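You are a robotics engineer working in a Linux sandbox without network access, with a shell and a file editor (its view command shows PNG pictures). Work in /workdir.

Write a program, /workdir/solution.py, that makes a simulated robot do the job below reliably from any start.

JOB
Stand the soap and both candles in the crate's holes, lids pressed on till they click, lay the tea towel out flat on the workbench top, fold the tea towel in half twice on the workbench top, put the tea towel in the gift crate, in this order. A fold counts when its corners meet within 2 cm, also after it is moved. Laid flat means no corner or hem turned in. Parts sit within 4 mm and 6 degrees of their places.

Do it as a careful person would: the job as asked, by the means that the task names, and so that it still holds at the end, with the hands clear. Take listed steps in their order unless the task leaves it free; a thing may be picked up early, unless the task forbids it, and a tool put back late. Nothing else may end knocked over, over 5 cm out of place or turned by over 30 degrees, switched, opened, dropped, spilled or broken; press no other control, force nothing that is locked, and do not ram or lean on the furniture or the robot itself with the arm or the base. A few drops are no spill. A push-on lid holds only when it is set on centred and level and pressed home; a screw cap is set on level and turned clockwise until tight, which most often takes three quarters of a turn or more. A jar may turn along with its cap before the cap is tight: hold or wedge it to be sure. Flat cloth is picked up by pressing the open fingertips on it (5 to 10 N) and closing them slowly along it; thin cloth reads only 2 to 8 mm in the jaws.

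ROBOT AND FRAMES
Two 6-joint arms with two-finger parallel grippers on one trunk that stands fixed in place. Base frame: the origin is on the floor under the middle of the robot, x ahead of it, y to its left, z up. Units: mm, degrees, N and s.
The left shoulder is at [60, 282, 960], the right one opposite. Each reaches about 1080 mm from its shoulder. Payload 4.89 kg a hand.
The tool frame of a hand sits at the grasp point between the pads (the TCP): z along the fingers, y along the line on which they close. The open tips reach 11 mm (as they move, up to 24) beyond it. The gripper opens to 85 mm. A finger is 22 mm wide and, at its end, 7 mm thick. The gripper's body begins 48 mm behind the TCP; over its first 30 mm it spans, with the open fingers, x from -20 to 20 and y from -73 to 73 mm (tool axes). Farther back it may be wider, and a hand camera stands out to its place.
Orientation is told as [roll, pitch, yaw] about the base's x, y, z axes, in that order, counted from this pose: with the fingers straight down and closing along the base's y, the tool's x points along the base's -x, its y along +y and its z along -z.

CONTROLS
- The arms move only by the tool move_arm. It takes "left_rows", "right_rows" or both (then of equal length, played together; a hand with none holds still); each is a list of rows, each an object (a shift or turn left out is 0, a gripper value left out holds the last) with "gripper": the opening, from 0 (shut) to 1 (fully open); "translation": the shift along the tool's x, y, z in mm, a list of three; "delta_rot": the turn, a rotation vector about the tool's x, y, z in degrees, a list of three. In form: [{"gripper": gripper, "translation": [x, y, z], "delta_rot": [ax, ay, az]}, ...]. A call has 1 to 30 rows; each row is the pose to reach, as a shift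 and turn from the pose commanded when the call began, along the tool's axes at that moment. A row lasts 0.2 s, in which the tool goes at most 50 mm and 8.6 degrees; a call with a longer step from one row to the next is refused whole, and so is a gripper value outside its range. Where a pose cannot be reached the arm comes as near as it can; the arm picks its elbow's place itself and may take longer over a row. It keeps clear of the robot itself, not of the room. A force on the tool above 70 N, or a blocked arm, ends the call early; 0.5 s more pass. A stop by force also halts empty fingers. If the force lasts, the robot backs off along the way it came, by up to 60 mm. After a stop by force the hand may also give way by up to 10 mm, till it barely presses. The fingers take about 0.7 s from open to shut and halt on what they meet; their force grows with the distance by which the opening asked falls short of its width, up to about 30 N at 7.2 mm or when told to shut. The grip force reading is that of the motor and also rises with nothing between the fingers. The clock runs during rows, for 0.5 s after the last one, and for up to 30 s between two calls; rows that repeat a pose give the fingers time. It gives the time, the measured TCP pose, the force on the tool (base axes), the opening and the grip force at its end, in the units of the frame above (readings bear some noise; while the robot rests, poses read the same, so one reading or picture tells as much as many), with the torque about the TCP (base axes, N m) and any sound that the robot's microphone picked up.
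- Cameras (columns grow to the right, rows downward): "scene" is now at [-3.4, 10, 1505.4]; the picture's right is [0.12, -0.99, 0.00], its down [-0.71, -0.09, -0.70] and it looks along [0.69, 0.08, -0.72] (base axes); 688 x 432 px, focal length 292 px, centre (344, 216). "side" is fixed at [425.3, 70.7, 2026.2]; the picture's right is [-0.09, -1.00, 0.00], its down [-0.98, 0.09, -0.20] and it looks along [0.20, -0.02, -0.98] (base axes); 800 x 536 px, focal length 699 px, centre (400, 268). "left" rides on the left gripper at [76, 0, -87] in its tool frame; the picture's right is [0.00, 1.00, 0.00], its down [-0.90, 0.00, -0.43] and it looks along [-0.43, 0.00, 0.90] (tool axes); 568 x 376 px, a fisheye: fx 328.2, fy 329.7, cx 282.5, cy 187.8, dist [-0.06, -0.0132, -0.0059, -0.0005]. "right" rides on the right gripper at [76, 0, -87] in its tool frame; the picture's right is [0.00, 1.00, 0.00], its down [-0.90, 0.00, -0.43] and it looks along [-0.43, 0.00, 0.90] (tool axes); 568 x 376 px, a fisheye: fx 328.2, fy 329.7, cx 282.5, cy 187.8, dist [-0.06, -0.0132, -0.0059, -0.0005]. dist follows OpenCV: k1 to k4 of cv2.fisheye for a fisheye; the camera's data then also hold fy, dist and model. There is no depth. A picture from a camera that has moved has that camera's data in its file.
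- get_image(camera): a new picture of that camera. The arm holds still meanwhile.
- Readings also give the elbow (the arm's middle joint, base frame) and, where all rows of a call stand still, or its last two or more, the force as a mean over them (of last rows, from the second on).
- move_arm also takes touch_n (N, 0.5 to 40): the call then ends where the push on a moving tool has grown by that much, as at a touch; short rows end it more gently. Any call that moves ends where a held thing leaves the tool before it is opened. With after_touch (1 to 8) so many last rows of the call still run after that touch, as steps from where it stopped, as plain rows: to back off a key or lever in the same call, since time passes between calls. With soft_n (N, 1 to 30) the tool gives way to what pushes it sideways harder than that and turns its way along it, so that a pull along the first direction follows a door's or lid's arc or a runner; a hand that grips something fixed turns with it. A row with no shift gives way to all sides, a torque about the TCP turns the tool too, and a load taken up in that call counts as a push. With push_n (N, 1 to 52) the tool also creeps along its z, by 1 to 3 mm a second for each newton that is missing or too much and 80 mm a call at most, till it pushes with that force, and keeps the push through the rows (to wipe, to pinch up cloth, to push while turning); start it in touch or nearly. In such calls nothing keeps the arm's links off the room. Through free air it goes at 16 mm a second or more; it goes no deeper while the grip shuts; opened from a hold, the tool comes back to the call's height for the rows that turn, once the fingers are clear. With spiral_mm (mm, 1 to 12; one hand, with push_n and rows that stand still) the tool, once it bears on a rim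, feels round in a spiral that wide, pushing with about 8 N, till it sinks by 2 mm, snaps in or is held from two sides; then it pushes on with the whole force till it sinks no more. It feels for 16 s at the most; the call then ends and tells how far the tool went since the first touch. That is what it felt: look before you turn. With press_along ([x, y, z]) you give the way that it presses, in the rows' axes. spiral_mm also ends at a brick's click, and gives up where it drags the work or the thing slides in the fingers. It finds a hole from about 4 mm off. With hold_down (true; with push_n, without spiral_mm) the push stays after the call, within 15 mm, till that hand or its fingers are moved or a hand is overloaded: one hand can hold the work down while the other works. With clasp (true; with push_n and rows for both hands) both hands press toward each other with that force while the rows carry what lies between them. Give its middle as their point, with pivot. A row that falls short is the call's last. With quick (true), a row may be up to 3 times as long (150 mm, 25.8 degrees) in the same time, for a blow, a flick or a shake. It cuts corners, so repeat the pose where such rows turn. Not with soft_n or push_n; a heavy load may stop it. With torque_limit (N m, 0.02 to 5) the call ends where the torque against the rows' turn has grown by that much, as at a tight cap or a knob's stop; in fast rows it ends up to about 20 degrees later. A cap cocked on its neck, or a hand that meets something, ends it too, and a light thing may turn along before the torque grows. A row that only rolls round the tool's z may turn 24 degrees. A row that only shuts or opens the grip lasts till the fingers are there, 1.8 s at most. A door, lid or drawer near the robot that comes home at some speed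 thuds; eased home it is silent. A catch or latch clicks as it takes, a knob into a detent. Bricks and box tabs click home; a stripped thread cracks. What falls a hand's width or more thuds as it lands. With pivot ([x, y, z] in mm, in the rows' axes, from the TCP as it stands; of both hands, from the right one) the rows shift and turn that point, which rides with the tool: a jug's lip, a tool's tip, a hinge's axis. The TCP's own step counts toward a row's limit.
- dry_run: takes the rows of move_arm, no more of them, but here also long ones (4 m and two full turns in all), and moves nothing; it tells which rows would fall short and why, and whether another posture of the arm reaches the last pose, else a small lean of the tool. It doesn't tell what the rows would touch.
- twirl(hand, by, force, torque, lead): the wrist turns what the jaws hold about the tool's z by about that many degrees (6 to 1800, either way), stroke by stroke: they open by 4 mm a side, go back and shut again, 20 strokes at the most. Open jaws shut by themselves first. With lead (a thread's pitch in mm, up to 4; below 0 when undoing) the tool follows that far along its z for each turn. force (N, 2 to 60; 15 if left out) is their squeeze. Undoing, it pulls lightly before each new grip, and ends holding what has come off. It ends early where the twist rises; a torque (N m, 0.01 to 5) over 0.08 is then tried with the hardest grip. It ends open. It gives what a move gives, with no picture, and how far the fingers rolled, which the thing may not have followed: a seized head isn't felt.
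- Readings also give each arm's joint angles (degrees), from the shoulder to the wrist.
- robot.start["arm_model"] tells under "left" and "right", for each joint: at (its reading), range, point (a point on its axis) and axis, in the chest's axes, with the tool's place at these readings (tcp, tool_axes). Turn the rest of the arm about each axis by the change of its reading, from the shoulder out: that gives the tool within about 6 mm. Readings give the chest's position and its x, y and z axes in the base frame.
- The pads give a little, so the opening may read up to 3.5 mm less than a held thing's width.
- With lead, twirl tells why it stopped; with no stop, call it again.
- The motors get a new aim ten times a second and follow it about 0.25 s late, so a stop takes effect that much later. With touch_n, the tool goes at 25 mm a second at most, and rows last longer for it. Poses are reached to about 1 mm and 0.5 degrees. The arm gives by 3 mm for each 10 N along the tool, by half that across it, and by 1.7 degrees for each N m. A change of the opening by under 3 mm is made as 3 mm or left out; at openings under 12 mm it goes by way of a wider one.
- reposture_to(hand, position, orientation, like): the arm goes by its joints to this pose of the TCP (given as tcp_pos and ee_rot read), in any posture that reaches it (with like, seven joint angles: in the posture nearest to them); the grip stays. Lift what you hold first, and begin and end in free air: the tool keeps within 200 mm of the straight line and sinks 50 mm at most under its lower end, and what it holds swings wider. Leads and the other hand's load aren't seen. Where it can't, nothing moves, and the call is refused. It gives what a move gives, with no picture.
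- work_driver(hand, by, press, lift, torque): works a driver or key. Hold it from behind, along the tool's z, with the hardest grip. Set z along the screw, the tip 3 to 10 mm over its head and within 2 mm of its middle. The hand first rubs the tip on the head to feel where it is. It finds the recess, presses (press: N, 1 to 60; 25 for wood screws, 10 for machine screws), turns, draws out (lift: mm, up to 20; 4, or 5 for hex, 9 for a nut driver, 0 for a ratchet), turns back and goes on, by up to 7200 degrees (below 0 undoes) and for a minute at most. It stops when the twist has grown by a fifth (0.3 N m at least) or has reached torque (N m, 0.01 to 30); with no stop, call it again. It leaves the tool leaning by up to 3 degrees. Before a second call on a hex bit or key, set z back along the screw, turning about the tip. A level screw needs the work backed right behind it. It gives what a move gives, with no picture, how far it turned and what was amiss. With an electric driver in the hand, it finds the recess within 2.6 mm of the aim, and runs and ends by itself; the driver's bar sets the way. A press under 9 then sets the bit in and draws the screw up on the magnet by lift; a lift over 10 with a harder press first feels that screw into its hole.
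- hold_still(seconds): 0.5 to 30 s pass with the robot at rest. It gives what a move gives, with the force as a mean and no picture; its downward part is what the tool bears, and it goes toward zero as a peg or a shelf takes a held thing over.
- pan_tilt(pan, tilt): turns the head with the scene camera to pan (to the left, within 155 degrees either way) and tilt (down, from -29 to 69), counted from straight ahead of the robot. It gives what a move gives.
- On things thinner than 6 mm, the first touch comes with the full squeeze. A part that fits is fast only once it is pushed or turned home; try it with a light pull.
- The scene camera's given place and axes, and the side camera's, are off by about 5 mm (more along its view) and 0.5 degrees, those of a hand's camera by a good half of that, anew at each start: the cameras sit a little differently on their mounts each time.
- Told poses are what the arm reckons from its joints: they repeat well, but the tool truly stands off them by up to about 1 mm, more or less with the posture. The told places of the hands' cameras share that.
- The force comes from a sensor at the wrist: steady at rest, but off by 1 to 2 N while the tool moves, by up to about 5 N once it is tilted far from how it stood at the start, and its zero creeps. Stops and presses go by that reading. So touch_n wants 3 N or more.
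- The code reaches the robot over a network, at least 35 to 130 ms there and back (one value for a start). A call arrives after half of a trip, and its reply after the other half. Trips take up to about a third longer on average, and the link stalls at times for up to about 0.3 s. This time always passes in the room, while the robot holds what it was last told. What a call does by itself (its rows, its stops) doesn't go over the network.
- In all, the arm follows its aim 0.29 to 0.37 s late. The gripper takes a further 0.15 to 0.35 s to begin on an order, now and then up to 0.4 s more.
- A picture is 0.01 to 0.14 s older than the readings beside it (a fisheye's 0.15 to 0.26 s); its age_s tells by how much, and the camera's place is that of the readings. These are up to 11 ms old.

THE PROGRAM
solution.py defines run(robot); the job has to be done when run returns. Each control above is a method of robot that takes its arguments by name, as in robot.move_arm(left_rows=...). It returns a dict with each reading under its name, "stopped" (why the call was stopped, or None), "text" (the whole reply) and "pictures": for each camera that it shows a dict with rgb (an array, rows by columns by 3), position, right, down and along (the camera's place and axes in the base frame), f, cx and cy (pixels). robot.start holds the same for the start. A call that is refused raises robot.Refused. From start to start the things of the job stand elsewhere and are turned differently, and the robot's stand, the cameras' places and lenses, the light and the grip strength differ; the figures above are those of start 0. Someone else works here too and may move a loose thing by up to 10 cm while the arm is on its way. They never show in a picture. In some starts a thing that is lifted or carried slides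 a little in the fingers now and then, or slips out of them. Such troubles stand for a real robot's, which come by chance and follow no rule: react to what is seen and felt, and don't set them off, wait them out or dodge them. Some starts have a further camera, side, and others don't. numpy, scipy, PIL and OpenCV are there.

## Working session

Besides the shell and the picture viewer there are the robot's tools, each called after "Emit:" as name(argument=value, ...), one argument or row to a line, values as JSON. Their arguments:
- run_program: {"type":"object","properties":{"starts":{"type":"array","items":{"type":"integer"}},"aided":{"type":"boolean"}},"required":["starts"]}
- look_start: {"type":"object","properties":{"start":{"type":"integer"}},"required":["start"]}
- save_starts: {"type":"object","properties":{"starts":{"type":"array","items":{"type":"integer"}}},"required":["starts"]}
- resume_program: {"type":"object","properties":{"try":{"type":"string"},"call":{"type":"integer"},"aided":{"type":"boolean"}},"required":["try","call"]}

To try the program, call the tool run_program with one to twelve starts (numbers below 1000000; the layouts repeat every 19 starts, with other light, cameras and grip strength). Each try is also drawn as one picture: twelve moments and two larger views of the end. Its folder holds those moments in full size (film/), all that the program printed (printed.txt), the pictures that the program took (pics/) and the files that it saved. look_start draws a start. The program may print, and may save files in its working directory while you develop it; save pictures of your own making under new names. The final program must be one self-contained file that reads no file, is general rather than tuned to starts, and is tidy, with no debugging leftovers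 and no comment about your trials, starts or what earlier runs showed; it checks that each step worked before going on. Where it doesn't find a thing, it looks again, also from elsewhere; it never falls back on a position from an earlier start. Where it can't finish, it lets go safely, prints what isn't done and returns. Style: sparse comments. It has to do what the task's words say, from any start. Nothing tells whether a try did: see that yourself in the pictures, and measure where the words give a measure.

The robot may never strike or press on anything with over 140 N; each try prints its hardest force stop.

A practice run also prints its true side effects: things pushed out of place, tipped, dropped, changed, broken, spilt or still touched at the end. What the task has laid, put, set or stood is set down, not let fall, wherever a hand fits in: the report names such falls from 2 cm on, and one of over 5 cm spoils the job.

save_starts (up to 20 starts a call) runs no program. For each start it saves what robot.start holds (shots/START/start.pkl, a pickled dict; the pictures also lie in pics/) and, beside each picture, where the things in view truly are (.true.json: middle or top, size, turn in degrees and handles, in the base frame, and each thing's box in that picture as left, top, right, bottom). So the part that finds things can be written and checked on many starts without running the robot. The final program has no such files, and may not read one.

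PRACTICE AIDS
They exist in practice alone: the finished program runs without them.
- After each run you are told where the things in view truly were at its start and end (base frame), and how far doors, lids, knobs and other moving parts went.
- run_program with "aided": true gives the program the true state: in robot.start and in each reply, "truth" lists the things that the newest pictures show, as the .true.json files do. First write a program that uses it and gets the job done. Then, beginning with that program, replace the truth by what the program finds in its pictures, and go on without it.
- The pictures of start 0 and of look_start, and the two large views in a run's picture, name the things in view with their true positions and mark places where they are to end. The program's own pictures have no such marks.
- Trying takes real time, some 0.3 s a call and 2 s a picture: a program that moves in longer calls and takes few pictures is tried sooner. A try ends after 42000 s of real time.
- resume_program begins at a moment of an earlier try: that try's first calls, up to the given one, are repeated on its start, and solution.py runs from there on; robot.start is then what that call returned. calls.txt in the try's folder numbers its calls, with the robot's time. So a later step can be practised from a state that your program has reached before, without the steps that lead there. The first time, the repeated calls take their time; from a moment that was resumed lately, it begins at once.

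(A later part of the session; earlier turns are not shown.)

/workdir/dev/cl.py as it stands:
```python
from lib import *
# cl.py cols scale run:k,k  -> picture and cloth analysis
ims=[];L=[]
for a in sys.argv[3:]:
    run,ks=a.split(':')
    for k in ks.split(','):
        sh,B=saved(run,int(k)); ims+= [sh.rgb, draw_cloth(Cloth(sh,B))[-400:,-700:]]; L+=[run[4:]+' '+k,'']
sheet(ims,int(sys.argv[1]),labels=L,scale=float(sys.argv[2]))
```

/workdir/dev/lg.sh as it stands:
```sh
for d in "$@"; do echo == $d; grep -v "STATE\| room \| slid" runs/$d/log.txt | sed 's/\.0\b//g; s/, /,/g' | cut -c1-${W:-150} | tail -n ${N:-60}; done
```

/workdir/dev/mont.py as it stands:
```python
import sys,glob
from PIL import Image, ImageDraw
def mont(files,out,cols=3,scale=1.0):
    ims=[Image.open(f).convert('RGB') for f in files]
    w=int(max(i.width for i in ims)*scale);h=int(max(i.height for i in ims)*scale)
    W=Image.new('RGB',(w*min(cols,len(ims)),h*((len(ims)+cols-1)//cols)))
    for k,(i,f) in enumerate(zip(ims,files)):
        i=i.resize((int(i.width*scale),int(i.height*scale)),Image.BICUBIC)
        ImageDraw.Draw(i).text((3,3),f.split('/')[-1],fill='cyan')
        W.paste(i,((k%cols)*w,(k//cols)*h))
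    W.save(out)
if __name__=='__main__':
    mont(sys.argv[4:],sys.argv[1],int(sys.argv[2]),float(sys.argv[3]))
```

```bash
cd /workdir && cat src/c_camera.py src/e_parts.py
```

```text
# ---------------------------------------------------------------- pictures

class Shot:
    """A picture with its camera, and what of the robot stands in its way."""

    def __init__(self, data, poses=None, gaps=None, hand=None, mount=None):
        self.rgb = np.ascontiguousarray(data["rgb"][..., :3])
        self.origin = np.array(data["position"], float)
        self.axes = np.column_stack([unit(data[k]) for k in ("right", "down", "along")])
        self.focal = np.array([data["f"], data.get("fy", data["f"])], float)
        self.centre = np.array([data["cx"], data["cy"]], float)
        self.lens = np.array(data["dist"], float) if data.get("model") == "fisheye" else None
        self.poses, self.gaps, self.hand = poses or {}, gaps or {}, hand
        self.told = self.origin, self.axes
        self._clear = self._layers = None
        if mount is not None:
            self.remount(mount)

    def remount(self, mount):
        """Corrects the camera's place by a shift (mm) and a turn (degrees) in its own axes."""
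        origin, axes = self.told
        self.origin = origin + axes @ mount[:3]
        self.axes = axes @ Rotation.from_rotvec(mount[3:], degrees=True).as_matrix()

    def bent(self, angle):
        a2 = angle ** 2
        return 1 + a2 * (self.lens[0] + a2 * (self.lens[1] + a2 * (self.lens[2] + a2 * self.lens[3])))

    def pixels(self, points):
        d = (np.asarray(points, float) - self.origin) @ self.axes
        if self.lens is None:
            scale = 1 / np.maximum(d[..., 2], 1e-3)
        else:
            off = np.hypot(d[..., 0], d[..., 1]) + 1e-9
            angle = np.arctan2(off, d[..., 2])
            held = np.minimum(angle, 1.25)
            scale = (held * self.bent(held) + angle - held) / off
        return self.centre + self.focal * d[..., :2] * scale[..., None]

    def rays(self, pixels):
        q = (np.asarray(pixels, float) - self.centre) / self.focal
        if self.lens is None:
            d = np.concatenate([q, np.ones_like(q[..., :1])], -1)
        else:
            off = np.linalg.norm(q, axis=-1, keepdims=True) + 1e-9
            angle = off
            for _ in range(8):
                angle = np.minimum(off / self.bent(angle), 1.3)
            d = np.concatenate([q / off * np.sin(angle), np.cos(angle)], -1)
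        return d / np.linalg.norm(d, axis=-1, keepdims=True) @ self.axes.T

    def on_level(self, pixels, z):
        d = self.rays(pixels)
        return self.origin + d * ((z - self.origin[2]) / np.minimum(d[..., 2:], -1e-6))

    def layers(self):
        """Brightness, and how far each pixel leans from the wood's colour to that of each kind of part."""
        if self._layers is None:
            r, g, b = np.moveaxis(np.log(cv2.GaussianBlur(self.rgb.astype(np.float32), (0, 0), 0.7) + 8), -1, 0)
            wood = self.clear() & (g > np.median(g)) & (g - b > np.percentile(g - b, 50))
            red, yellow = (v - np.median(v[wood]) for v in (r - g, g - b))
            off_wood = red - yellow * np.where(yellow > 0, 0.85, 0.55)
            lit = g > np.median(g[wood]) - 2.0
            self._layers = {"light": (r + g) / 2,
                            "candle": np.clip(-off_wood / 0.17, 0, 1) * (lit & (yellow < 0.3)),
                            "soap": np.clip(-yellow / 0.5, 0, 1) * lit,
                            "lid": np.clip(off_wood / 0.12, 0, 1) * (lit & ~grown(yellow < -0.33, 3))}
        return self._layers

    def hide(self, points):
        outline = cv2.convexHull(np.clip(self.pixels(points), -4000, 4000).astype(np.int32))
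        self._clear = self.clear() & (cv2.fillConvexPoly(np.zeros(self.rgb.shape[:2], np.uint8), outline, 1) == 0)

    def clear(self):
        """Mask of the pixels that the robot does not hide."""
        if self._clear is not None:
            return self._clear
        h, w = self.rgb.shape[:2]
        hidden = np.zeros((h, w), np.uint8)
        for hand, (p, r) in self.poses.items():
            if hand == self.hand:
                continue
            balls = np.column_stack(arm_posture(hand, p, r)[:2])
            reach = self.gaps[hand] / 2 + 5
            tips = [[*(p + s * reach * r[:, 1] + t * r[:, 2]), 14] for s in (-1, 1) for t in (-35, -20, -5, 10)]
            for *c, radius in np.vstack([balls, tips]):
                away = c - self.origin
                if away @ self.axes[:, 2] < 0.2 * np.linalg.norm(away):
                    continue
                u = unit(np.cross(away, [0.6, 0.0, 0.8]))
                t = np.linspace(0, 2 * np.pi, 16)[:, None]
                ring = c + 1.12 * radius * (np.cos(t) * u + np.sin(t) * np.cross(unit(away), u))
                cv2.fillConvexPoly(hidden, np.clip(self.pixels(ring), -4000, 4000).astype(np.int32), 1)
        if self.hand:
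            p, r = self.poses[self.hand]
            gap = self.gaps[self.hand]
            grid = np.dstack(np.meshgrid(np.arange(w), np.arange(h)))
            d, o = self.rays(grid) @ r, (self.origin - p) @ r
            for x in (13.0, 0.0, -13.0):
                t = (x - o[0]) / np.minimum(d[..., 0], -1e-6)
                y, back = abs(o[1] + t * d[..., 1]), tip_reach(gap) + 4 - (o[2] + t * d[..., 2])
                outer = gap / 2 + 12 + np.clip(back - 28, 0, 22) * 0.9
                hidden[(back > 0) & (y < outer) & ((y > gap / 2 - 3.5) | (back > 62))] = 1
            hidden[d @ r.T @ self.axes[:, 2] < 0.52] = 1
        self._clear = hidden == 0
        return self._clear


class TopView:
    """A picture redrawn from straight above on the level z; rows run along x, columns along y."""

    def __init__(self, shot, low, high, z, step=1.0):
        self.shot, self.low, self.z, self.step = shot, np.array(low, float), z, step
        self.x, self.y = np.meshgrid(np.arange(low[0], high[0], step), np.arange(low[1], high[1], step),
                                     indexing="ij")
        uv = shot.pixels(np.dstack([self.x, self.y, np.full_like(self.x, z)])).astype(np.float32)
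        self.rgb = cv2.remap(shot.rgb, uv, None, cv2.INTER_CUBIC).astype(np.float32)
        self.seen = cv2.remap(shot.clear().astype(np.uint8) * 255, uv, None, cv2.INTER_LINEAR) > 250

    def place(self, cells):
        return self.low + self.step * np.asarray(cells, float)

    def sample(self, layer, xy):
        cells = (np.asarray(xy, float) - self.low) / self.step
        return ndimage.map_coordinates(np.asarray(layer, np.float32), np.moveaxis(cells, -1, 0), order=1)

    def logs(self, blur):
        return np.log(cv2.GaussianBlur(self.rgb, (0, 0), blur / self.step).clip(0) + 6)


def disc(radius):
    return cv2.getStructuringElement(cv2.MORPH_ELLIPSE, (2 * radius + 1, 2 * radius + 1))


def opened(mask, radius):
    return cv2.morphologyEx(mask.astype(np.uint8), cv2.MORPH_OPEN, disc(radius)) > 0


def closed(mask, radius):
    return cv2.morphologyEx(mask.astype(np.uint8), cv2.MORPH_CLOSE, disc(radius)) > 0


def grown(mask, radius):
    return cv2.dilate(mask.astype(np.uint8), disc(radius)) > 0


def local_mean(values, where, sigma):
    """Mean of the values at the nearest places that count."""
    size = values.shape[::-1]
    small = [cv2.resize(a.astype(np.float32), None, fx=0.25, fy=0.25, interpolation=cv2.INTER_AREA)
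             for a in (values * where, where)]
    total, weight = (cv2.GaussianBlur(a, (0, 0), sigma / 4) + 0.01 * cv2.GaussianBlur(a, (0, 0), sigma)
                     + 1e-5 * a.mean() for a in small)
    return cv2.resize(total / np.maximum(weight, 1e-12), size)


def fit_line(points):
    middle = points.mean(0)
    return middle, np.linalg.svd(points - middle, full_matrices=False)[2][0]


def crossing(p, d, q, e):
    return p + d * (normal(e) @ (q - p)) / (normal(e) @ d)


# ---------------------------------------------------------------- the soap, the candles and their lids

def finger_spheres(p, r, gap):
    return np.array([[*(p + r @ [x, side * (gap / 2 + radius), tip_reach(gap) - back]), radius]
                     for side in (-1, 1) for x in (-7, 0, 7) for back, radius in ((4, 4), (14, 6), (30, 9))])


class Grasp:
    """A way to hold a part, from where it stands to its seat."""

    def __init__(self, part, start, end, width):
        self.start, self.end, self.width = start, end, width
        self.inset = 5.0 if part.kind == "lid" else 9.0
        self.opening = min(FULL_GAP, width + 20)

    def pose(self, xy, top, r):
        return at(xy, top - self.inset) - (tip_reach(self.width) - self.inset) * r[:, 2], r


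class Packer:
    """Finds the crate, and stands the parts in it."""

    HAND = "left"

    def __init__(self, arms):
        self.arms = arms
        self.crate, self.parts = None, []
        self.filled = {"soap": [False], "candle": [False, False], "lid": [False, False]}
        self.clicked = [False, False]

    def park(self, hand):
        bench = self.arms.bench
        y = min(bench.right + 900, 600) if hand == "left" else min(bench.right + 190, -260)
        self.arms.travel({hand: ([bench.front - 70, y, bench.top + 320], tool())})

    def find_room(self):
        arms = self.arms
        for pan, tilt in ((None, None), (8, 48), (-10, 55), (25, 55), (8, 38)):
            if pan is not None:
                arms.call("pan_tilt", pan=pan, tilt=tilt)
            shot = arms.shot("scene")
            arms.bench = find_bench(shot)
            self.crate = arms.bench and find_crate(shot, arms.bench)
            if self.crate:
                break
        else:
            raise Trouble("the workbench and the crate were not found")
        self.calibrate()
        bench = arms.bench
        for ahead, aside in ((90, 130), (60, 190), (130, 100)):
            shot = arms.look("right", [bench.front + ahead, bench.right + aside, bench.top], 330)
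            exact = shot and find_bench(shot, bench)
            if exact:
                arms.bench = exact
                break
        self.park("right")

    def calibrate(self):
        arms = self.arms
        for turn in (0, 25, -25):
            self.park("left")
            shots = [arms.look("right", at(self.crate.xy, Crate.INSERT), 340, 60 + turn / 2)]
            self.park("right")
            for yaw in (-100, 100, 0):
                shots.append(arms.look("left", at(self.crate.xy, Crate.INSERT), 320, yaw + turn, 15))
            shots = [shot for shot in shots if shot]
            self.crate = find_crate(shots[-1], arms.bench) or self.crate
            found = calibrate(shots, self.crate)
            if found:
                arms.mounts, self.crate = found
                return
        raise Trouble("the cameras could not be made to agree on the crate")

    def see_crate(self, shot):
        crate = copy.copy(self.crate)
        if crate.snap(shot) < 150:
            crate = find_crate(shot, self.arms.bench, self.crate.yaw + np.arange(-60, 61, 2))
            if crate is None or crate.snap(shot) < 110:
                return False
        self.crate = crate
        return True

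    def seated(self, kind, k):
        """The part as it stands in its place."""
        seat = self.crate.slot() if kind == "soap" else self.crate.holes()[k]
        return Part(kind, seat.xy, seat.yaw, Part.SEATS[kind])

    def packed(self):
        return [self.seated(kind, k) for kind, seats in self.filled.items() for k, full in enumerate(seats) if full]

    def check_seats(self, shot):
        """Notes which seats are filled; gives those that the picture tells of."""
        told = set()
        for kind, k in (("soap", 0), ("lid", 0), ("lid", 1), ("candle", 0), ("candle", 1)):
            share = 1.0 if kind == "candle" and self.filled["lid"][k] else self.seated(kind, k).showing(shot)
            if share is not None:
                self.filled[kind][k] = share > (0.4 if self.filled[kind][k] else 0.93)
                told.add((kind, k))
        self.clicked = [clicked and on for clicked, on in zip(self.clicked, self.filled["lid"])]
        return told

    def survey(self):
        """Looks at the crate, from several sides if need be, till every part is accounted for."""
        arms, self.parts, told = self.arms, [], set()
        for yaw, away in ((0, 320), (-80, 330), (80, 330), (0, 420), (-130, 400), (130, 400)):
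            shot = arms.look(self.HAND, at(self.crate.xy, Crate.INSERT), away, yaw)
            if shot is None or not self.see_crate(shot):
                continue
            told |= self.check_seats(shot)
            for part in self.packed():
                shot.hide(part.hull(Crate.INSERT))
            self.parts += [new for new in find_parts(shot, arms.bench, self.crate)
                           if all(old.kind != new.kind or dist(old.xy, new.xy) > 15 for old in self.parts)]
            arms.bench.loose = self.crate.walls() + self.packed() + self.parts
            missing = [seats.count(False) - sum(part.kind == kind for part in self.parts)
                       for kind, seats in self.filled.items()]
            LOG("survey", missing, len(told))
            if not any(missing) and (self.parts or len(told) == 5):
                return
            if min(missing) < 0:
                self.parts = []

    def next_move(self):
        for kind, seats in self.filled.items():
            moves = [(part, k) for part in self.parts if part.kind == kind for k, full in enumerate(seats)
                     if not full and (kind != "lid" or self.filled["candle"][k])]
            if moves:
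                return min(moves, key=lambda move: dist(move[0].xy, self.seated(kind, move[1]).xy))
        return None

    def undone(self):
        return ([f"a {kind} is not in its place" for kind, seats in self.filled.items() if not all(seats)]
                or ["a lid has not clicked"] * (not all(self.clicked)))

    def pack(self):
        pressed = [0, 0]
        for _ in range(22):
            self.survey()
            move = self.next_move()
            slack = [k for k in (0, 1) if self.filled["lid"][k] and not self.clicked[k] and pressed[k] < 3]
            if move is None and not slack:
                break
            try:
                if move:
                    self.transfer(*move)
                    continue
                k = slack[0]
                pressed[k] += 1
                if pressed[k] > 1:
                    self.transfer(self.seated("lid", k), k)
                else:
                    self.press_lid(k)
            except Trouble:
                self.let_go()

    def let_go(self):
        arms, hand = self.arms, self.HAND
        if 15 < arms.gap(hand) < 75 and arms.state[hand + "_grip_force"] > 12:
            arms.lower(hand, arms.pos(hand)[2] - BENCH_TOP - 24, 5)
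            arms.fingers({hand: [arms.gap(hand) + 14] * 2})
        arms.rise(hand, max(10.0, BENCH_TOP + 125 - arms.pos(hand)[2]))

    def room_for(self, p, r, gap, without):
        """Clearance of the arm, and of the fingers, with the hand low over the crate."""
        arm = min(self.arms.clearance({self.HAND: (p + lift * UP, r)}) for lift in (0, 25, 55))
        balls = finger_spheres(p, r, gap)
        return arm, min((solid.gap(balls[:, :3]) - balls[:, 3]).min()
                        for solid in self.arms.bench.loose if solid not in without)

    def choose_grasp(self, part, seat):
        if part.kind == "soap":
            turns = [wrap(seat.yaw - part.yaw, 180) + half for half in (0, 180)]
            options = [(part.yaw + quarter, turn, 70.0 if quarter % 180 else 25.0)
                       for quarter in (0, 90, 180, 270) for turn in turns]
        else:
            options = [(yaw, turn, 2 * part.radius) for yaw in range(-165, 181, 15)
                       for turn in (0, -30, 30, -60, 60, -90, 90)]
        without = [solid for solid in self.arms.bench.loose if min(dist(solid.xy, p.xy) for p in (part, seat)) < 5
                   and isinstance(solid, Part)]
        best = (np.inf, None)
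        for pitch in (0, 10, 20, 30):
            for yaw, turn, width in options:
                cost = pitch + 0.05 * abs(wrap(yaw)) + 0.1 * abs(turn) + 12 * (width == 70)
                if cost >= best[0]:
                    continue
                grasp = Grasp(part, tool(yaw, pitch), tool(yaw + turn, pitch), width)
                arm, fingers = np.min([
                    self.room_for(*grasp.pose(part.xy, part.top, grasp.start), grasp.opening, without),
                    self.room_for(*grasp.pose(seat.xy, seat.top, grasp.end), width + 12, without)], axis=0)
                cost += 3 * max(0, 12 - arm) + 4 * max(0, 6 - fingers)
                if arm > 3 and fingers > 1.5 and cost < best[0]:
                    best = (cost, grasp)
        if best[1] is None:
            raise Trouble(f"there is no room to take the {part.kind}")
        return best[1]

    def pick(self, part, grasp):
        arms, hand = self.arms, self.HAND
        p, r = grasp.pose(part.xy, part.top, grasp.start)
        arms.travel({hand: (p + 55 * UP, r, grasp.opening)}, settle=3)
        seen = copy.copy(part)
        if seen.snap(arms.shot(hand), (5, 3, 2)) < 0.3 or dist(seen.xy, part.xy) > 5:
            raise Trouble(f"the {part.kind} is not where it was")
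        part.xy = (part.xy + seen.xy) / 2
        p, r = grasp.pose(part.xy, part.top, grasp.start)
        if arms.move({hand: (p + 30 * UP, r)}, {hand: (p, r)}, step=5, touch_n=6):
            raise Trouble(f"something is in the way of the {part.kind}")
        arms.fingers({hand: [max(0.0, grasp.width - 12)] * 3})
        if abs(arms.gap(hand) - grasp.width) > 4:
            arms.fingers({hand: [grasp.opening] * 2})
            raise Trouble(f"the {part.kind} was missed")

    def carry(self, part, grasp, goal, r, stop):
        """Takes the held part low over everything on its way, to stop that far above where it is to stand."""
        arms, hand = self.arms, self.HAND
        p0, r0 = arms.pose(hand)
        p1 = grasp.pose(goal.xy, goal.top, r)[0]
        way = np.linspace(p0[:2], p1[:2], 30)
        reach = part.radius + np.linalg.norm(part.half) + 12
        clear = max([Crate.INSERT] + [solid.top for solid in arms.bench.loose if solid is not part
                                      and solid.beside(way).min() < reach]) + 12
        z = max(p1[2] + max(stop, clear - (goal.top - goal.height)), p0[2])
        arms.move({hand: (at(p0, z), r0)}, {hand: (at(p1, z), r)}, {hand: (p1 + stop * UP, r)},
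                  step=18, swing=6, settle=3)
        if abs(arms.gap(hand) - grasp.width) > 4:
            raise Trouble(f"the {part.kind} slipped out")

    def transfer(self, part, k):
        arms, hand, lid = self.arms, self.HAND, part.kind == "lid"
        depth = 7.0 if lid else Crate.INSERT - Crate.FLOOR
        grasp = self.choose_grasp(part, self.seated(part.kind, k))
        self.pick(part, grasp)
        home, yaw, clicks = self.crate.local(part.xy), self.crate.yaw, arms.clicks
        for _ in range(2):
            r = turned(UP, self.crate.yaw - yaw) @ grasp.end
            self.carry(part, grasp, self.seated(part.kind, k), r, depth + 10)
            aim = self.aim(part, grasp, k, depth + 10)
            if aim is not None:
                break
            arms.rise(hand, 90)
            arms.call("hold_still", seconds=0.5)
            self.see_crate(arms.shot(hand))
        if aim is None or not self.insert(*grasp.pose(aim, self.seated(part.kind, k).top, r), depth):
            back = copy.copy(part)
            back.xy = self.crate.place(home) if self.crate.beside(self.crate.place(home)) < 0 else part.xy
            self.carry(part, grasp, back, turned(UP, self.crate.yaw - yaw) @ grasp.start, 16)
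            raise Trouble(f"the {part.kind} did not go in")
        arms.fingers({hand: [grasp.width + 12] * 2})
        arms.rise(hand, 40)
        self.filled[part.kind][k] = True
        arms.bench.loose = self.crate.walls() + self.packed() + [p for p in self.parts if p is not part]
        if lid:
            self.clicked[k] = arms.clicks > clicks
            self.press_lid(k)

    def aim(self, part, grasp, k, above):
        """The seat's middle after a look from right above it, or None if the crate is not where it was."""
        shot, seat = self.arms.shot(self.HAND), self.seated(part.kind, k)
        held = Part(part.kind, seat.xy, seat.yaw, Part.SEATS[part.kind] + above)
        for solid in (held, *self.packed(), *[p for p in self.parts if p is not part]):
            shot.hide(solid.hull())
        crate = copy.copy(self.crate)
        agreeing = crate.snap(shot, (3, 2))
        seen = crate.place(self.crate.local(seat.xy))
        LOG("aim", part.kind, agreeing, seen - seat.xy, crate.yaw - self.crate.yaw)
        if agreeing < 22:
            return None
        return (seat.xy + seen) / 2 if agreeing > 45 else seat.xy

    def insert(self, p, r, depth):
        arms, hand = self.arms, self.HAND

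        def short():
            return arms.pos(hand)[2] - p[2]

        arms.move({hand: (p + (depth + 5) * UP, r)}, {hand: (p - 4 * UP, r)}, step=2.5, touch_n=5)
        LOG("touch", short())
        if short() > 1.5:
            arms.press(hand, 9)
            LOG("press", short())
        if 3 < short() < depth - 6:
            arms.press(hand, 14, 8, soft_n=3)
            LOG("soft", short())
        if 3 < short() < depth + 5:
            arms.press(hand, 11, 3, spiral_mm=3.5)
            LOG("spiral", short())
        return short() <= 3

    def press_lid(self, k):
        arms, hand = self.arms, self.HAND
        now = bearing(arms.rot(hand)[:2, 1]) - 90
        for pitch, yaw in ((pitch, yaw) for pitch in (0, 10, 20, 30) for yaw in (now, 0, -30, 30, -60, 60)):
            r = tool(yaw, pitch)
            p = tips_on(at(self.crate.holes()[k].xy, self.seated("lid", k).top), r, 0.0)
            if min(arms.clearance({hand: (p + lift * UP, r)}) for lift in (-3, 25)) > 6:
                break
        else:
            raise Trouble("there is no room to press a lid")
        arms.travel({hand: (p + 22 * UP, r, 0.0)}, settle=3)
        clicks = arms.clicks
        if not arms.lower(hand, 27, 5):
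            raise Trouble("no lid was felt on the candle")
        for force in (26, 40, 52):
            arms.press(hand, force, 9)
            LOG("lid", force, arms.pos(hand)[2] - p[2], arms.state.get("heard"))
            if self.clicked[k] or arms.clicks > clicks:
                self.clicked[k] = True
                break
        arms.rise(hand, 40)

    def look_at_crate(self):
        for yaw, away in ((0, 330), (-60, 400), (60, 400)):
            shot = self.arms.look(self.HAND, at(self.crate.xy, Crate.INSERT), away, yaw)
            if shot is not None and self.see_crate(shot):
                self.arms.bench.loose = self.crate.walls() + self.packed()
                return shot
        raise Trouble("the crate was not seen")

    def left_limit(self):
        """How far to the left of the crate the bench is bare."""
        bench, start = self.arms.bench, self.crate.rim()[0][:, 1].max() + 10
        shot = self.arms.look(self.HAND, [bench.front + 180, min(start + 60, bench.left - 230), bench.top], 360, 0, gap=0)
        if shot is None or start > bench.left - 60:
            return start
        view = TopView(shot, (bench.front + 15, start), (bench.front + 350, bench.left - 20), bench.top + 10, 2.0)
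        r, g, b = np.moveaxis(view.logs(3.0), -1, 0)
        red, yellow = (v - np.median(v[:, :15][view.seen[:, :15]]) for v in (r - g, g - b))
        taken = opened(view.seen & (abs(red - 0.75 * yellow) > 0.13), 3)
        return view.y[taken].min() if taken.any() else bench.left - 60

    def make_room(self, width):
        """Slides the crate aside till that much of the bench is free to the right of it."""
        bench, crate = self.arms.bench, self.crate
        if crate.rim()[0][:, 1].min() > bench.right + width - 15:
            return
        limit = self.left_limit() - 18
        for share in np.linspace(0, 1, 11):
            goal = Crate(crate.xy, crate.yaw - share * wrap(crate.yaw, 90))
            reach = goal.rim()[0][:, 1].max() - goal.xy[1]
            goal.xy[1] = max(crate.xy[1], min(limit - reach, bench.right + width + reach))
            if goal.xy[1] - reach > bench.right + width - 15:
                break
        LOG("room", limit - bench.right, goal.xy - crate.xy, goal.yaw - crate.yaw)
        self.slide_crate(goal, 12)

    def slide_crate(self, goal, within):
        arms, hand = self.arms, self.HAND
        for _ in range(4):
            self.look_at_crate()
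            crate, turn = self.crate, wrap(goal.yaw - self.crate.yaw)
            LOG("slide", goal.xy - crate.xy, turn)
            if dist(crate.xy, goal.xy) + 2.5 * abs(turn) < within:
                return
            stages = [crate, Crate(crate.xy + max(0.0, np.sign(crate.xy[1] - goal.xy[1])) * (goal.xy - crate.xy),
                                   crate.yaw + turn * (goal.xy[1] > crate.xy[1])), Crate(goal.xy, crate.yaw + turn)]
            arms.bench.loose = []
            holds = []
            for spot, along in (((150, -20), 90), ((-150, -20), 90), ((0, -149), 0), ((90, -149), 0), ((-90, -149), 0),
                                ((150, -100), 90), ((-150, -100), 90)):
                for flip in (0, 180):
                    path = [{hand: (at(c.place(spot), BENCH_TOP + 38), tool(c.yaw + along + flip))} for c in stages]
                    room = min(map(arms.clearance, path[:1] + arms.plan(path[1:], start=path[0])))
                    lever = abs(normal(unit(goal.xy - crate.xy)) @ (crate.place(spot) - crate.xy))
                    if room > 10 and abs(arms.swing_and_spin(hand, *path[0][hand], *path[-1][hand])[1]) < 100:
                        holds.append((lever + 0.2 * abs(wrap(crate.yaw + along + flip)), len(holds), path))
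            if not holds:
                raise Trouble("the crate cannot be taken hold of")
            path = min(holds)[2]
            p, r = path[0][hand]
            arms.travel({hand: (p + 60 * UP, r, 30.0)})
            if not arms.move({hand: (p + 24 * UP, r)}, path[0], step=5, touch_n=6):
                arms.fingers({hand: [0.0] * 3})
                if 2.5 < arms.gap(hand) < 10:
                    arms.move(*path[1:], step=8, swing=2.5, settle=2)
                    LOG("slid", arms.force(hand), arms.gap(hand))
                arms.fingers({hand: [26.0] * 2})
            arms.rise(hand, 70)
        self.look_at_crate()
```

```bash
cd /workdir && cat dev/lib.py | head -80; python3 dev/mont.py viz/m.png 3 0.8 runs/019_start0/v060_diag.jpg runs/019_start0/v062_laid.jpg runs/019_start0/v078_trouble.jpg runs/019_start0/v133_trouble.jpg runs/019_start0/v188_trouble.jpg runs/019_start8/v078_trouble.jpg; N=45 W=170 bash dev/lg.sh 019_start0
```

```text
import glob,json,pickle,sys,os
sys.path.insert(0,'/workdir/dev')
exec(''.join(open(f).read() for f in sorted(glob.glob('/workdir/src/[a-z]_*.py'))))
from room import things
def rot_of(r): return Rotation.from_euler('xyz',r,degrees=True).as_matrix()@FINGERS_DOWN
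def start_shot(s,cam):
    st=pickle.load(open(f'/workdir/shots/{s}/start.pkl','rb'))
    poses={h:(np.array(st[h+'_tcp_pos']),rot_of(st[h+'_ee_rot'])) for h in HANDS}
    return Shot(st['pictures'][cam],poses,{h:st[h+'_finger_gap'] for h in HANDS},cam if cam in HANDS else None)
def true_bench(s):
    b=[t for t in things(s%19) if t['name']=='workbench top'][0]['top']
    return Bench(b[0]-229.5,b[1]-590,740.0)
def file_shot(path,gap=85):
    c=json.load(open(path.replace('.png','.json'))); c['rgb']=cv2.imread(path)[:,:,::-1].copy()
    cam=path.split('_')[-1][:-4]
    if cam not in HANDS: return Shot(c)
    A=np.column_stack([c[k] for k in('right','down','along')]); M=np.array([[0,1,0],[-.9025,0,-.4307],[-.4307,0,.9025]]).T
    R=A@M.T; p=np.array(c['position'])-R@[76,0,-87]
    return Shot(c,{cam:(p,R)},{cam:gap},cam)
def draw_cloth(cl,marks=(),ymax=760):
    v=cl.view; im=v.rgb.clip(0,255).astype(np.uint8).copy(); im[~cl.seen]//=2
    f=lambda p:tuple(int(round(t)) for t in ((np.array(p[:2])-v.low)/v.step)[::-1])
    if cl.found:
        for p,r in zip(cl.outline[::2],cl.real[::2]): cv2.circle(im,f(p),0,(0,160,0) if r else (255,0,255))
        for c in cl.corners:
            cv2.circle(im,f(c.tip),5,(0,0,255) if c.true else (255,255,0),1)
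            if c.true:
                cv2.line(im,f(c.tip),f(c.tip+c.hem*c.hem_run),(255,0,0)); cv2.line(im,f(c.tip),f(c.tip+c.edge*c.edge_run),(0,0,255))
    for m in marks: cv2.drawMarker(im,f(m),(0,255,255),0,8)
    return np.ascontiguousarray(im[:,:ymax][::-1,::-1])
def sheet(ims,cols,path='/workdir/viz/m.png',labels=None,scale=1):
    h=max(i.shape[0] for i in ims);w=max(i.shape[1] for i in ims)
    W=np.zeros((h*((len(ims)+cols-1)//cols),w*min(cols,len(ims)),3),np.uint8)
    for k,i in enumerate(ims):
        W[k//cols*h:k//cols*h+i.shape[0],k%cols*w:k%cols*w+i.shape[1]]=i
        if labels: cv2.putText(W,str(labels[k]),(k%cols*w+4,k//cols*h+18),0,0.55/min(scale,1),(0,255,255),1 if scale>0.7 else 2)
    if scale!=1: W=cv2.resize(W,None,fx=scale,fy=scale,interpolation=cv2.INTER_AREA if scale<1 else cv2.INTER_CUBIC)
    cv2.imwrite(path,W[:,:,::-1])
def saved(run,k):
    d=pickle.load(open(f'/workdir/runs/{run}/shot{k:03d}.pkl','rb')); sh=Shot.__new__(Shot); sh.__dict__.update(d['sh']); sh._clear=sh._layers=None
    return sh,(Bench(*d['bench'],740.0) if d['bench'] else None)
def true_crate(s):
    c=[t for t in things(s%19) if t['name']=='gift crate' and 'centre' in t][0]; return Crate(c['centre'][:2],c['yaw'])
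== 019_start0
174 c78 TW trouble [[185,173,357],[176,597,293],[153,608,97],[156,184,71]] 0.2 363
192 c86 TW start [[232,166,15],[196,606,1],[208,629,1],[198,184,1]] 0.3 41
192 c86 [[274,172]]
196 c88 take right [273.7,171.7] True 0 0 [[0,2]]
203 c90 pinched {'right': 2}
217 c96 TW hang [[162,306,575],[172,289,104],[151,362,18],[168,272,298]] 0.1 575
217 c96 end [147,330,6]
233 c101 TW trail [[160,118,453],[137,166,1],[154,349,3],[188,107,173]] 0.2 453
240 c105 take left [155.8,345.5] True 0 10 [[-0,-1]]
247 c107 pinched {'left': 2.6}
264 c111 span 566.2 True [[-0,-5,0],[-0,4,-0]] [2.6,2]
267 c114 TW diag [[176,187,327],[180,605,134],[165,792,375],[183,412,158]] 0.1 375
275 c117 TW laid [[307,25,36],[115,434,1],[293,629,85],[161,251,5]] 0.4 85
275 c117 known [('right',False),('left',False)]
286 c122 apex right [([56,36],True)]
288 c124 take right [165.7,254.6] True 0 0 [[1,-1]]
295 c126 pinched {'right': 2.3}
302 c129 span 373.6 True [[-0,-3,-0],[-0,4,-1]] [2.6,2]
305 c131 span 372 True [[0,-2,-0],[-1,3,-1]] [2.6,2]
306 c132 HELD {'left': (0,10),'right': (0,0)} 372
306 c132 TROUBLE the hands are not on a long edge
306 c133 TW trouble [[173,148,104],[135,359,187],[159,599,368],[181,179,367]] 0.2 369
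323 c141 TW start [[242,141,5],[190,371,1],[211,612,5],[213,162,2]] 0.3 51
323 c141 [[211,160]]
326 c143 take right [203.7,604.8] False 0 0 []
333 c145 pinched {'right': 3.3}
348 c151 TW hang [[193,352,45],[178,359,318],[173,311,596],[267,354,161]] 0.1 603
348 c151 end [191,330,34]
362 c155 TW trail [[192,340,11],[165,208,176],[175,121,447],[253,107,9]] 0.1 454
371 c159 take left [196.1,335] True 15 20 [[-5,-3]]
372 c161 take left [190.7,332.1] True 15 20 [[1,0]]
379 c163 pinched {'left': 2.3}
394 c167 span 532.6 True [[-1,-5,-1],[-1,6,-1]] [2.3,3.3]
398 c170 TW diag [[165,764,381],[226,364,180],[171,172,364],[166,565,143]] 0.2 381
404 c172 TW laid [[288,633,91],[228,261,3],[295,51,83],[127,423,2]] 0.3 92
404 c172 known [('left',True)]
414 c177 apex left [([23,-39],True)]
417 c179 take left [132.6,406.3] True 0 0 [[1,-0]]
423 c181 pinched {'left': 2.3}
431 c184 span 373.7 True [[-0,-3,-0],[-1,3,-1]] [2.3,3.3]
434 c186 span 372.8 True [[-0,-2,0],[-0,3,-1]] [2.3,3.3]
434 c187 HELD {'right': (0,0),'left': (0,0)} 372.8
434 c187 TROUBLE the hands are not on a long edge
434 c188 TW trouble [[148,618,85],[218,282,136],[170,172,365],[179,589,369]] 0.2 377
452 c195 END 42044 [([212,164],False),([305,281],False),([301,583],False),([186,607],True)]
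```

View /workdir/viz/m.png

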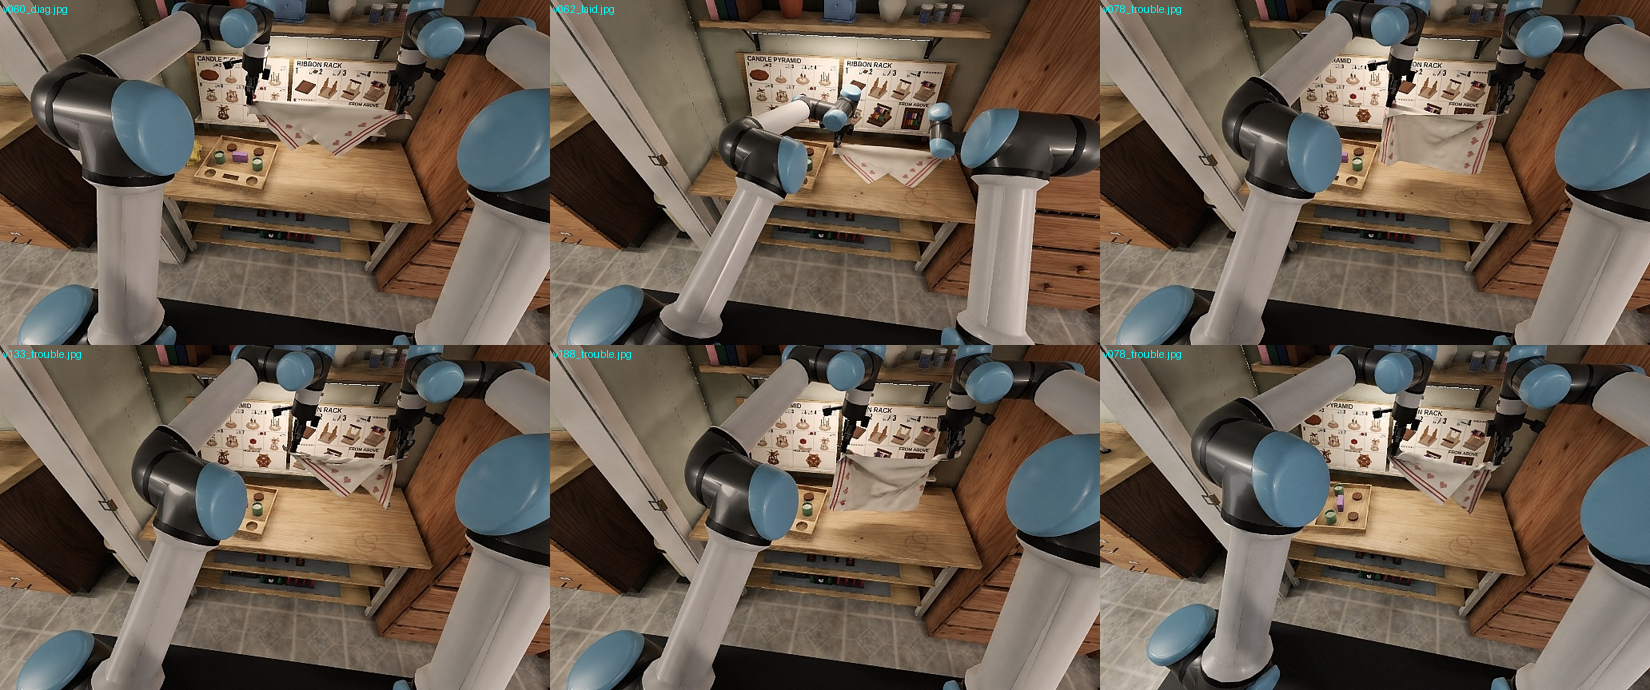

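```bash
cd /workdir && cat > dev/crop.py <<'E'
import sys,cv2,numpy as np
# crop.py cols scale x0 y0 x1 y1 files
cols=int(sys.argv[1]); s=float(sys.argv[2]); x0,y0,x1,y1=map(int,sys.argv[3:7])
ims=[]
for f in sys.argv[7:]:
    im=cv2.resize(cv2.imread(f)[y0:y1,x0:x1],None,fx=s,fy=s,interpolation=cv2.INTER_CUBIC)
    cv2.putText(im,f.replace('runs/','')[4:],(4,16),0,0.5,(255,255,0),1); ims.append(im)
while len(ims)%cols: ims.append(0*ims[0])
cv2.imwrite('viz/m.png',np.vstack([np.hstack(ims[i:i+cols]) for i in range(0,len(ims),cols)]))
E
python3 dev/crop.py 3 2.2 300 80 540 240 runs/019_start0/v078_trouble.jpg runs/019_start0/v133_trouble.jpg runs/019_start0/v188_trouble.jpg runs/019_start8/v078_trouble.jpg runs/019_start4/v117_trouble.jpg runs/019_start14/v077_trouble.jpg; N=100 W=170 bash dev/lg.sh 019_start0 | head -28
```

```text
== 019_start0
60 c31 TW start [[170,95,1],[308,137,1],[194,177,32],[40,104,1]] 0.2 66
60 c31 [[317,135],[37,101]]
64 c33 take right [37.4,101.4] True 0 20 [[1,-1]]
75 c35 pinched {'right': 2.3}
88 c41 TW hang [[176,306,305],[187,399,58],[229,360,160],[165,283,586]] 0.1 589
88 c41 end [193,330,14]
103 c45 TW trail [[194,142,174],[155,305,1],[163,56,34],[157,95,458]] 0.1 460
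110 c49 take left [173,304] False 0 20 [[-18,2]]
112 c51 take left [155.1,305.8] True 0 20 [[1,-0]]
119 c53 pinched {'left': 2}
134 c57 span 523.5 True [[-0,-6,-0],[-0,7,1]] [1.7,2.3]
138 c60 TW diag [[159,366,136],[173,730,289],[170,551,138],[152,161,335]] 0.1 364
144 c62 TW laid [[126,240,9],[301,602,1],[127,426,2],[284,39,48]] 0.4 75
144 c62 known [('right',False),('left',False)]
154 c67 apex right [([18,2],True)]
156 c69 take right [128,242.6] True 0 0 [[1,0]]
163 c71 pinched {'right': 2.3}
171 c74 span 386.8 True [[-0,-4,-0],[-1,4,0]] [1.7,2.3]
174 c76 span 387.3 True [[-1,-3,-0],[-0,3,-1]] [1.7,2.3]
174 c77 HELD {'left': (0,20),'right': (0,0)} 387.3
174 c77 TROUBLE the hands are not on a long edge
174 c78 TW trouble [[185,173,357],[176,597,293],[153,608,97],[156,184,71]] 0.2 363
192 c86 TW start [[232,166,15],[196,606,1],[208,629,1],[198,184,1]] 0.3 41
192 c86 [[274,172]]
196 c88 take right [273.7,171.7] True 0 0 [[0,2]]
203 c90 pinched {'right': 2}
217 c96 TW hang [[162,306,575],[172,289,104],[151,362,18],[168,272,298]] 0.1 575
```

View /workdir/viz/m.png

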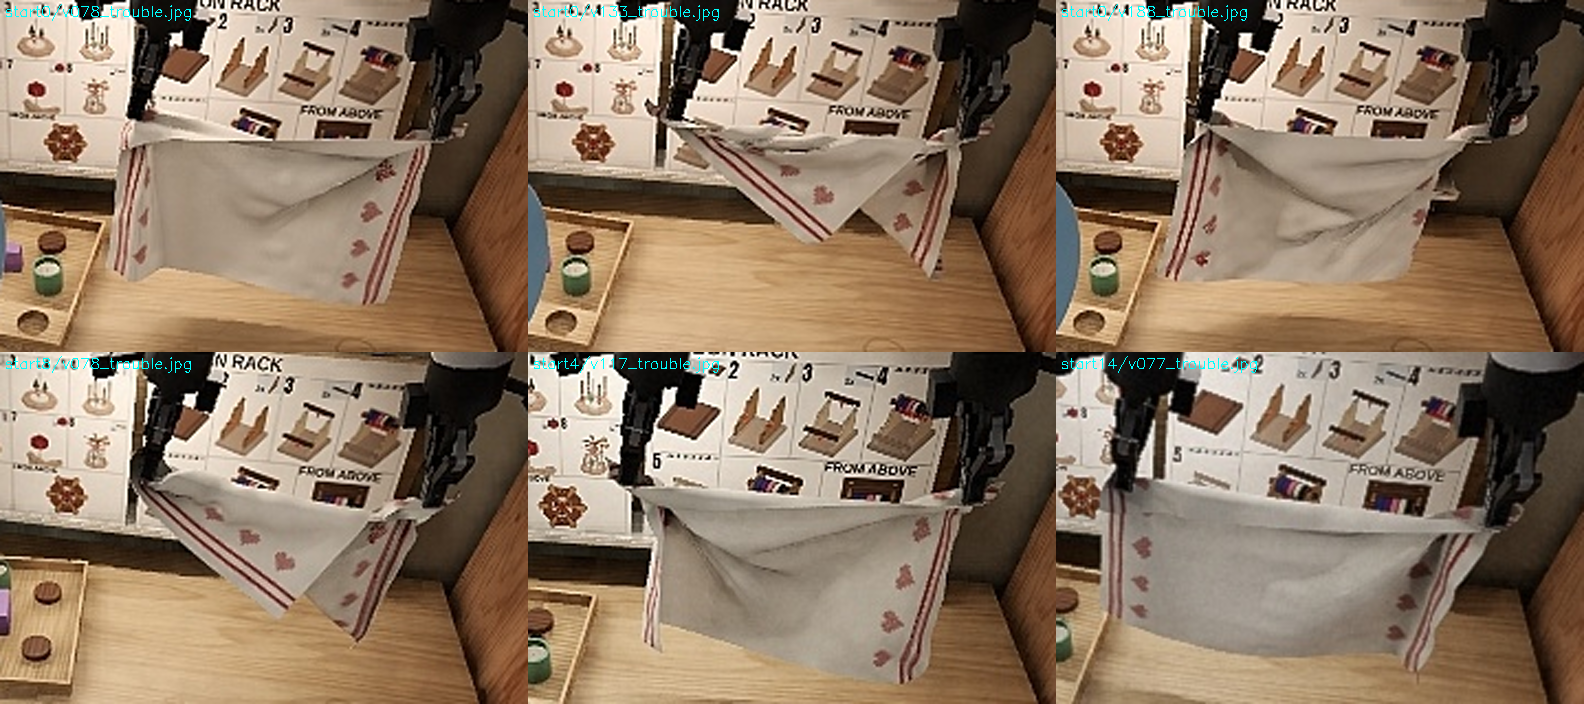

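```bash
cd /workdir; N=14 W=170 bash dev/lg.sh 019_start14; grep STATE runs/019_start14/log.txt; tail -5 runs/019_start14/calls.txt | cut -c1-150; ls runs/019_start14/*.pkl | tail -3; python3 dev/cl.py 4 0.75 runs/019_start14:144 2>&1 | tail -1;  python3 dev/cl.py 4 0.72 019_start14:144 019_start0:67,122,177 019_start17:68,78
```

```text
== 019_start14
278 c110 span 532 True [[-0,-6,-0],[0,5,0]] [3.2,3.2]
281 c113 TW diag [[162,556,159],[172,186,341],[148,348,176],[174,752,350]] 0.2 376
288 c115 TW laid [[108,470,1],[302,70,57],[164,232,1],[304,634,62]] 0.4 87
288 c115 known [('left',True)]
298 c120 apex left [([4,5],True)]
301 c122 take left [114,464] True 0 0 [[1,-2]]
307 c124 pinched {'left': 2.8}
316 c127 span 421.4 True [[0,-5,0],[-0,3,-0]] [2.8,3.2]
321 c130 span 420.3 True [[-1,-4,-0],[-0,3,0]] [2.8,3.2]
325 c132 HELD {'right': (0,0),'left': (0,0)} 420.3
330 c134 TW before [[336,598,314],[344,160,307],[328,140,68],[350,584,56]] 0.2 329
339 c137 TW down [[28,592,4],[44,160,3],[274,122,1],[292,590,1]] 0.8 30
350 c141 TW flat [[28,602,1],[56,156,3],[274,122,1],[292,590,1]] 0.8 24
357 c144 END 129229 [([10,158],True),([276,121],True),([304,600],False),([30,612],True)]
59 c27 STATE {'bench': (418.5, -429.5), 'crate': [643.2, 372.7, 86.5], 'mounts': {'left': [0.49, 2.8, 6.15, 0.02, 0.13, -0.11], 'right': [-1.71, 0.68, -0.32, -0.17, 0.16, 0.07]}}
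140 350.3 s move_arm
141 350.4 s get_image
142 353.1 s move_arm
143 356.6 s move_arm
144 356.7 s get_image
runs/019_start14/shot120.pkl
runs/019_start14/shot122.pkl
runs/019_start14/shot144.pkl
FileNotFoundError: [Errno 2] No such file or directory: '/workdir/runs/runs/019_start14/shot144.pkl'
```

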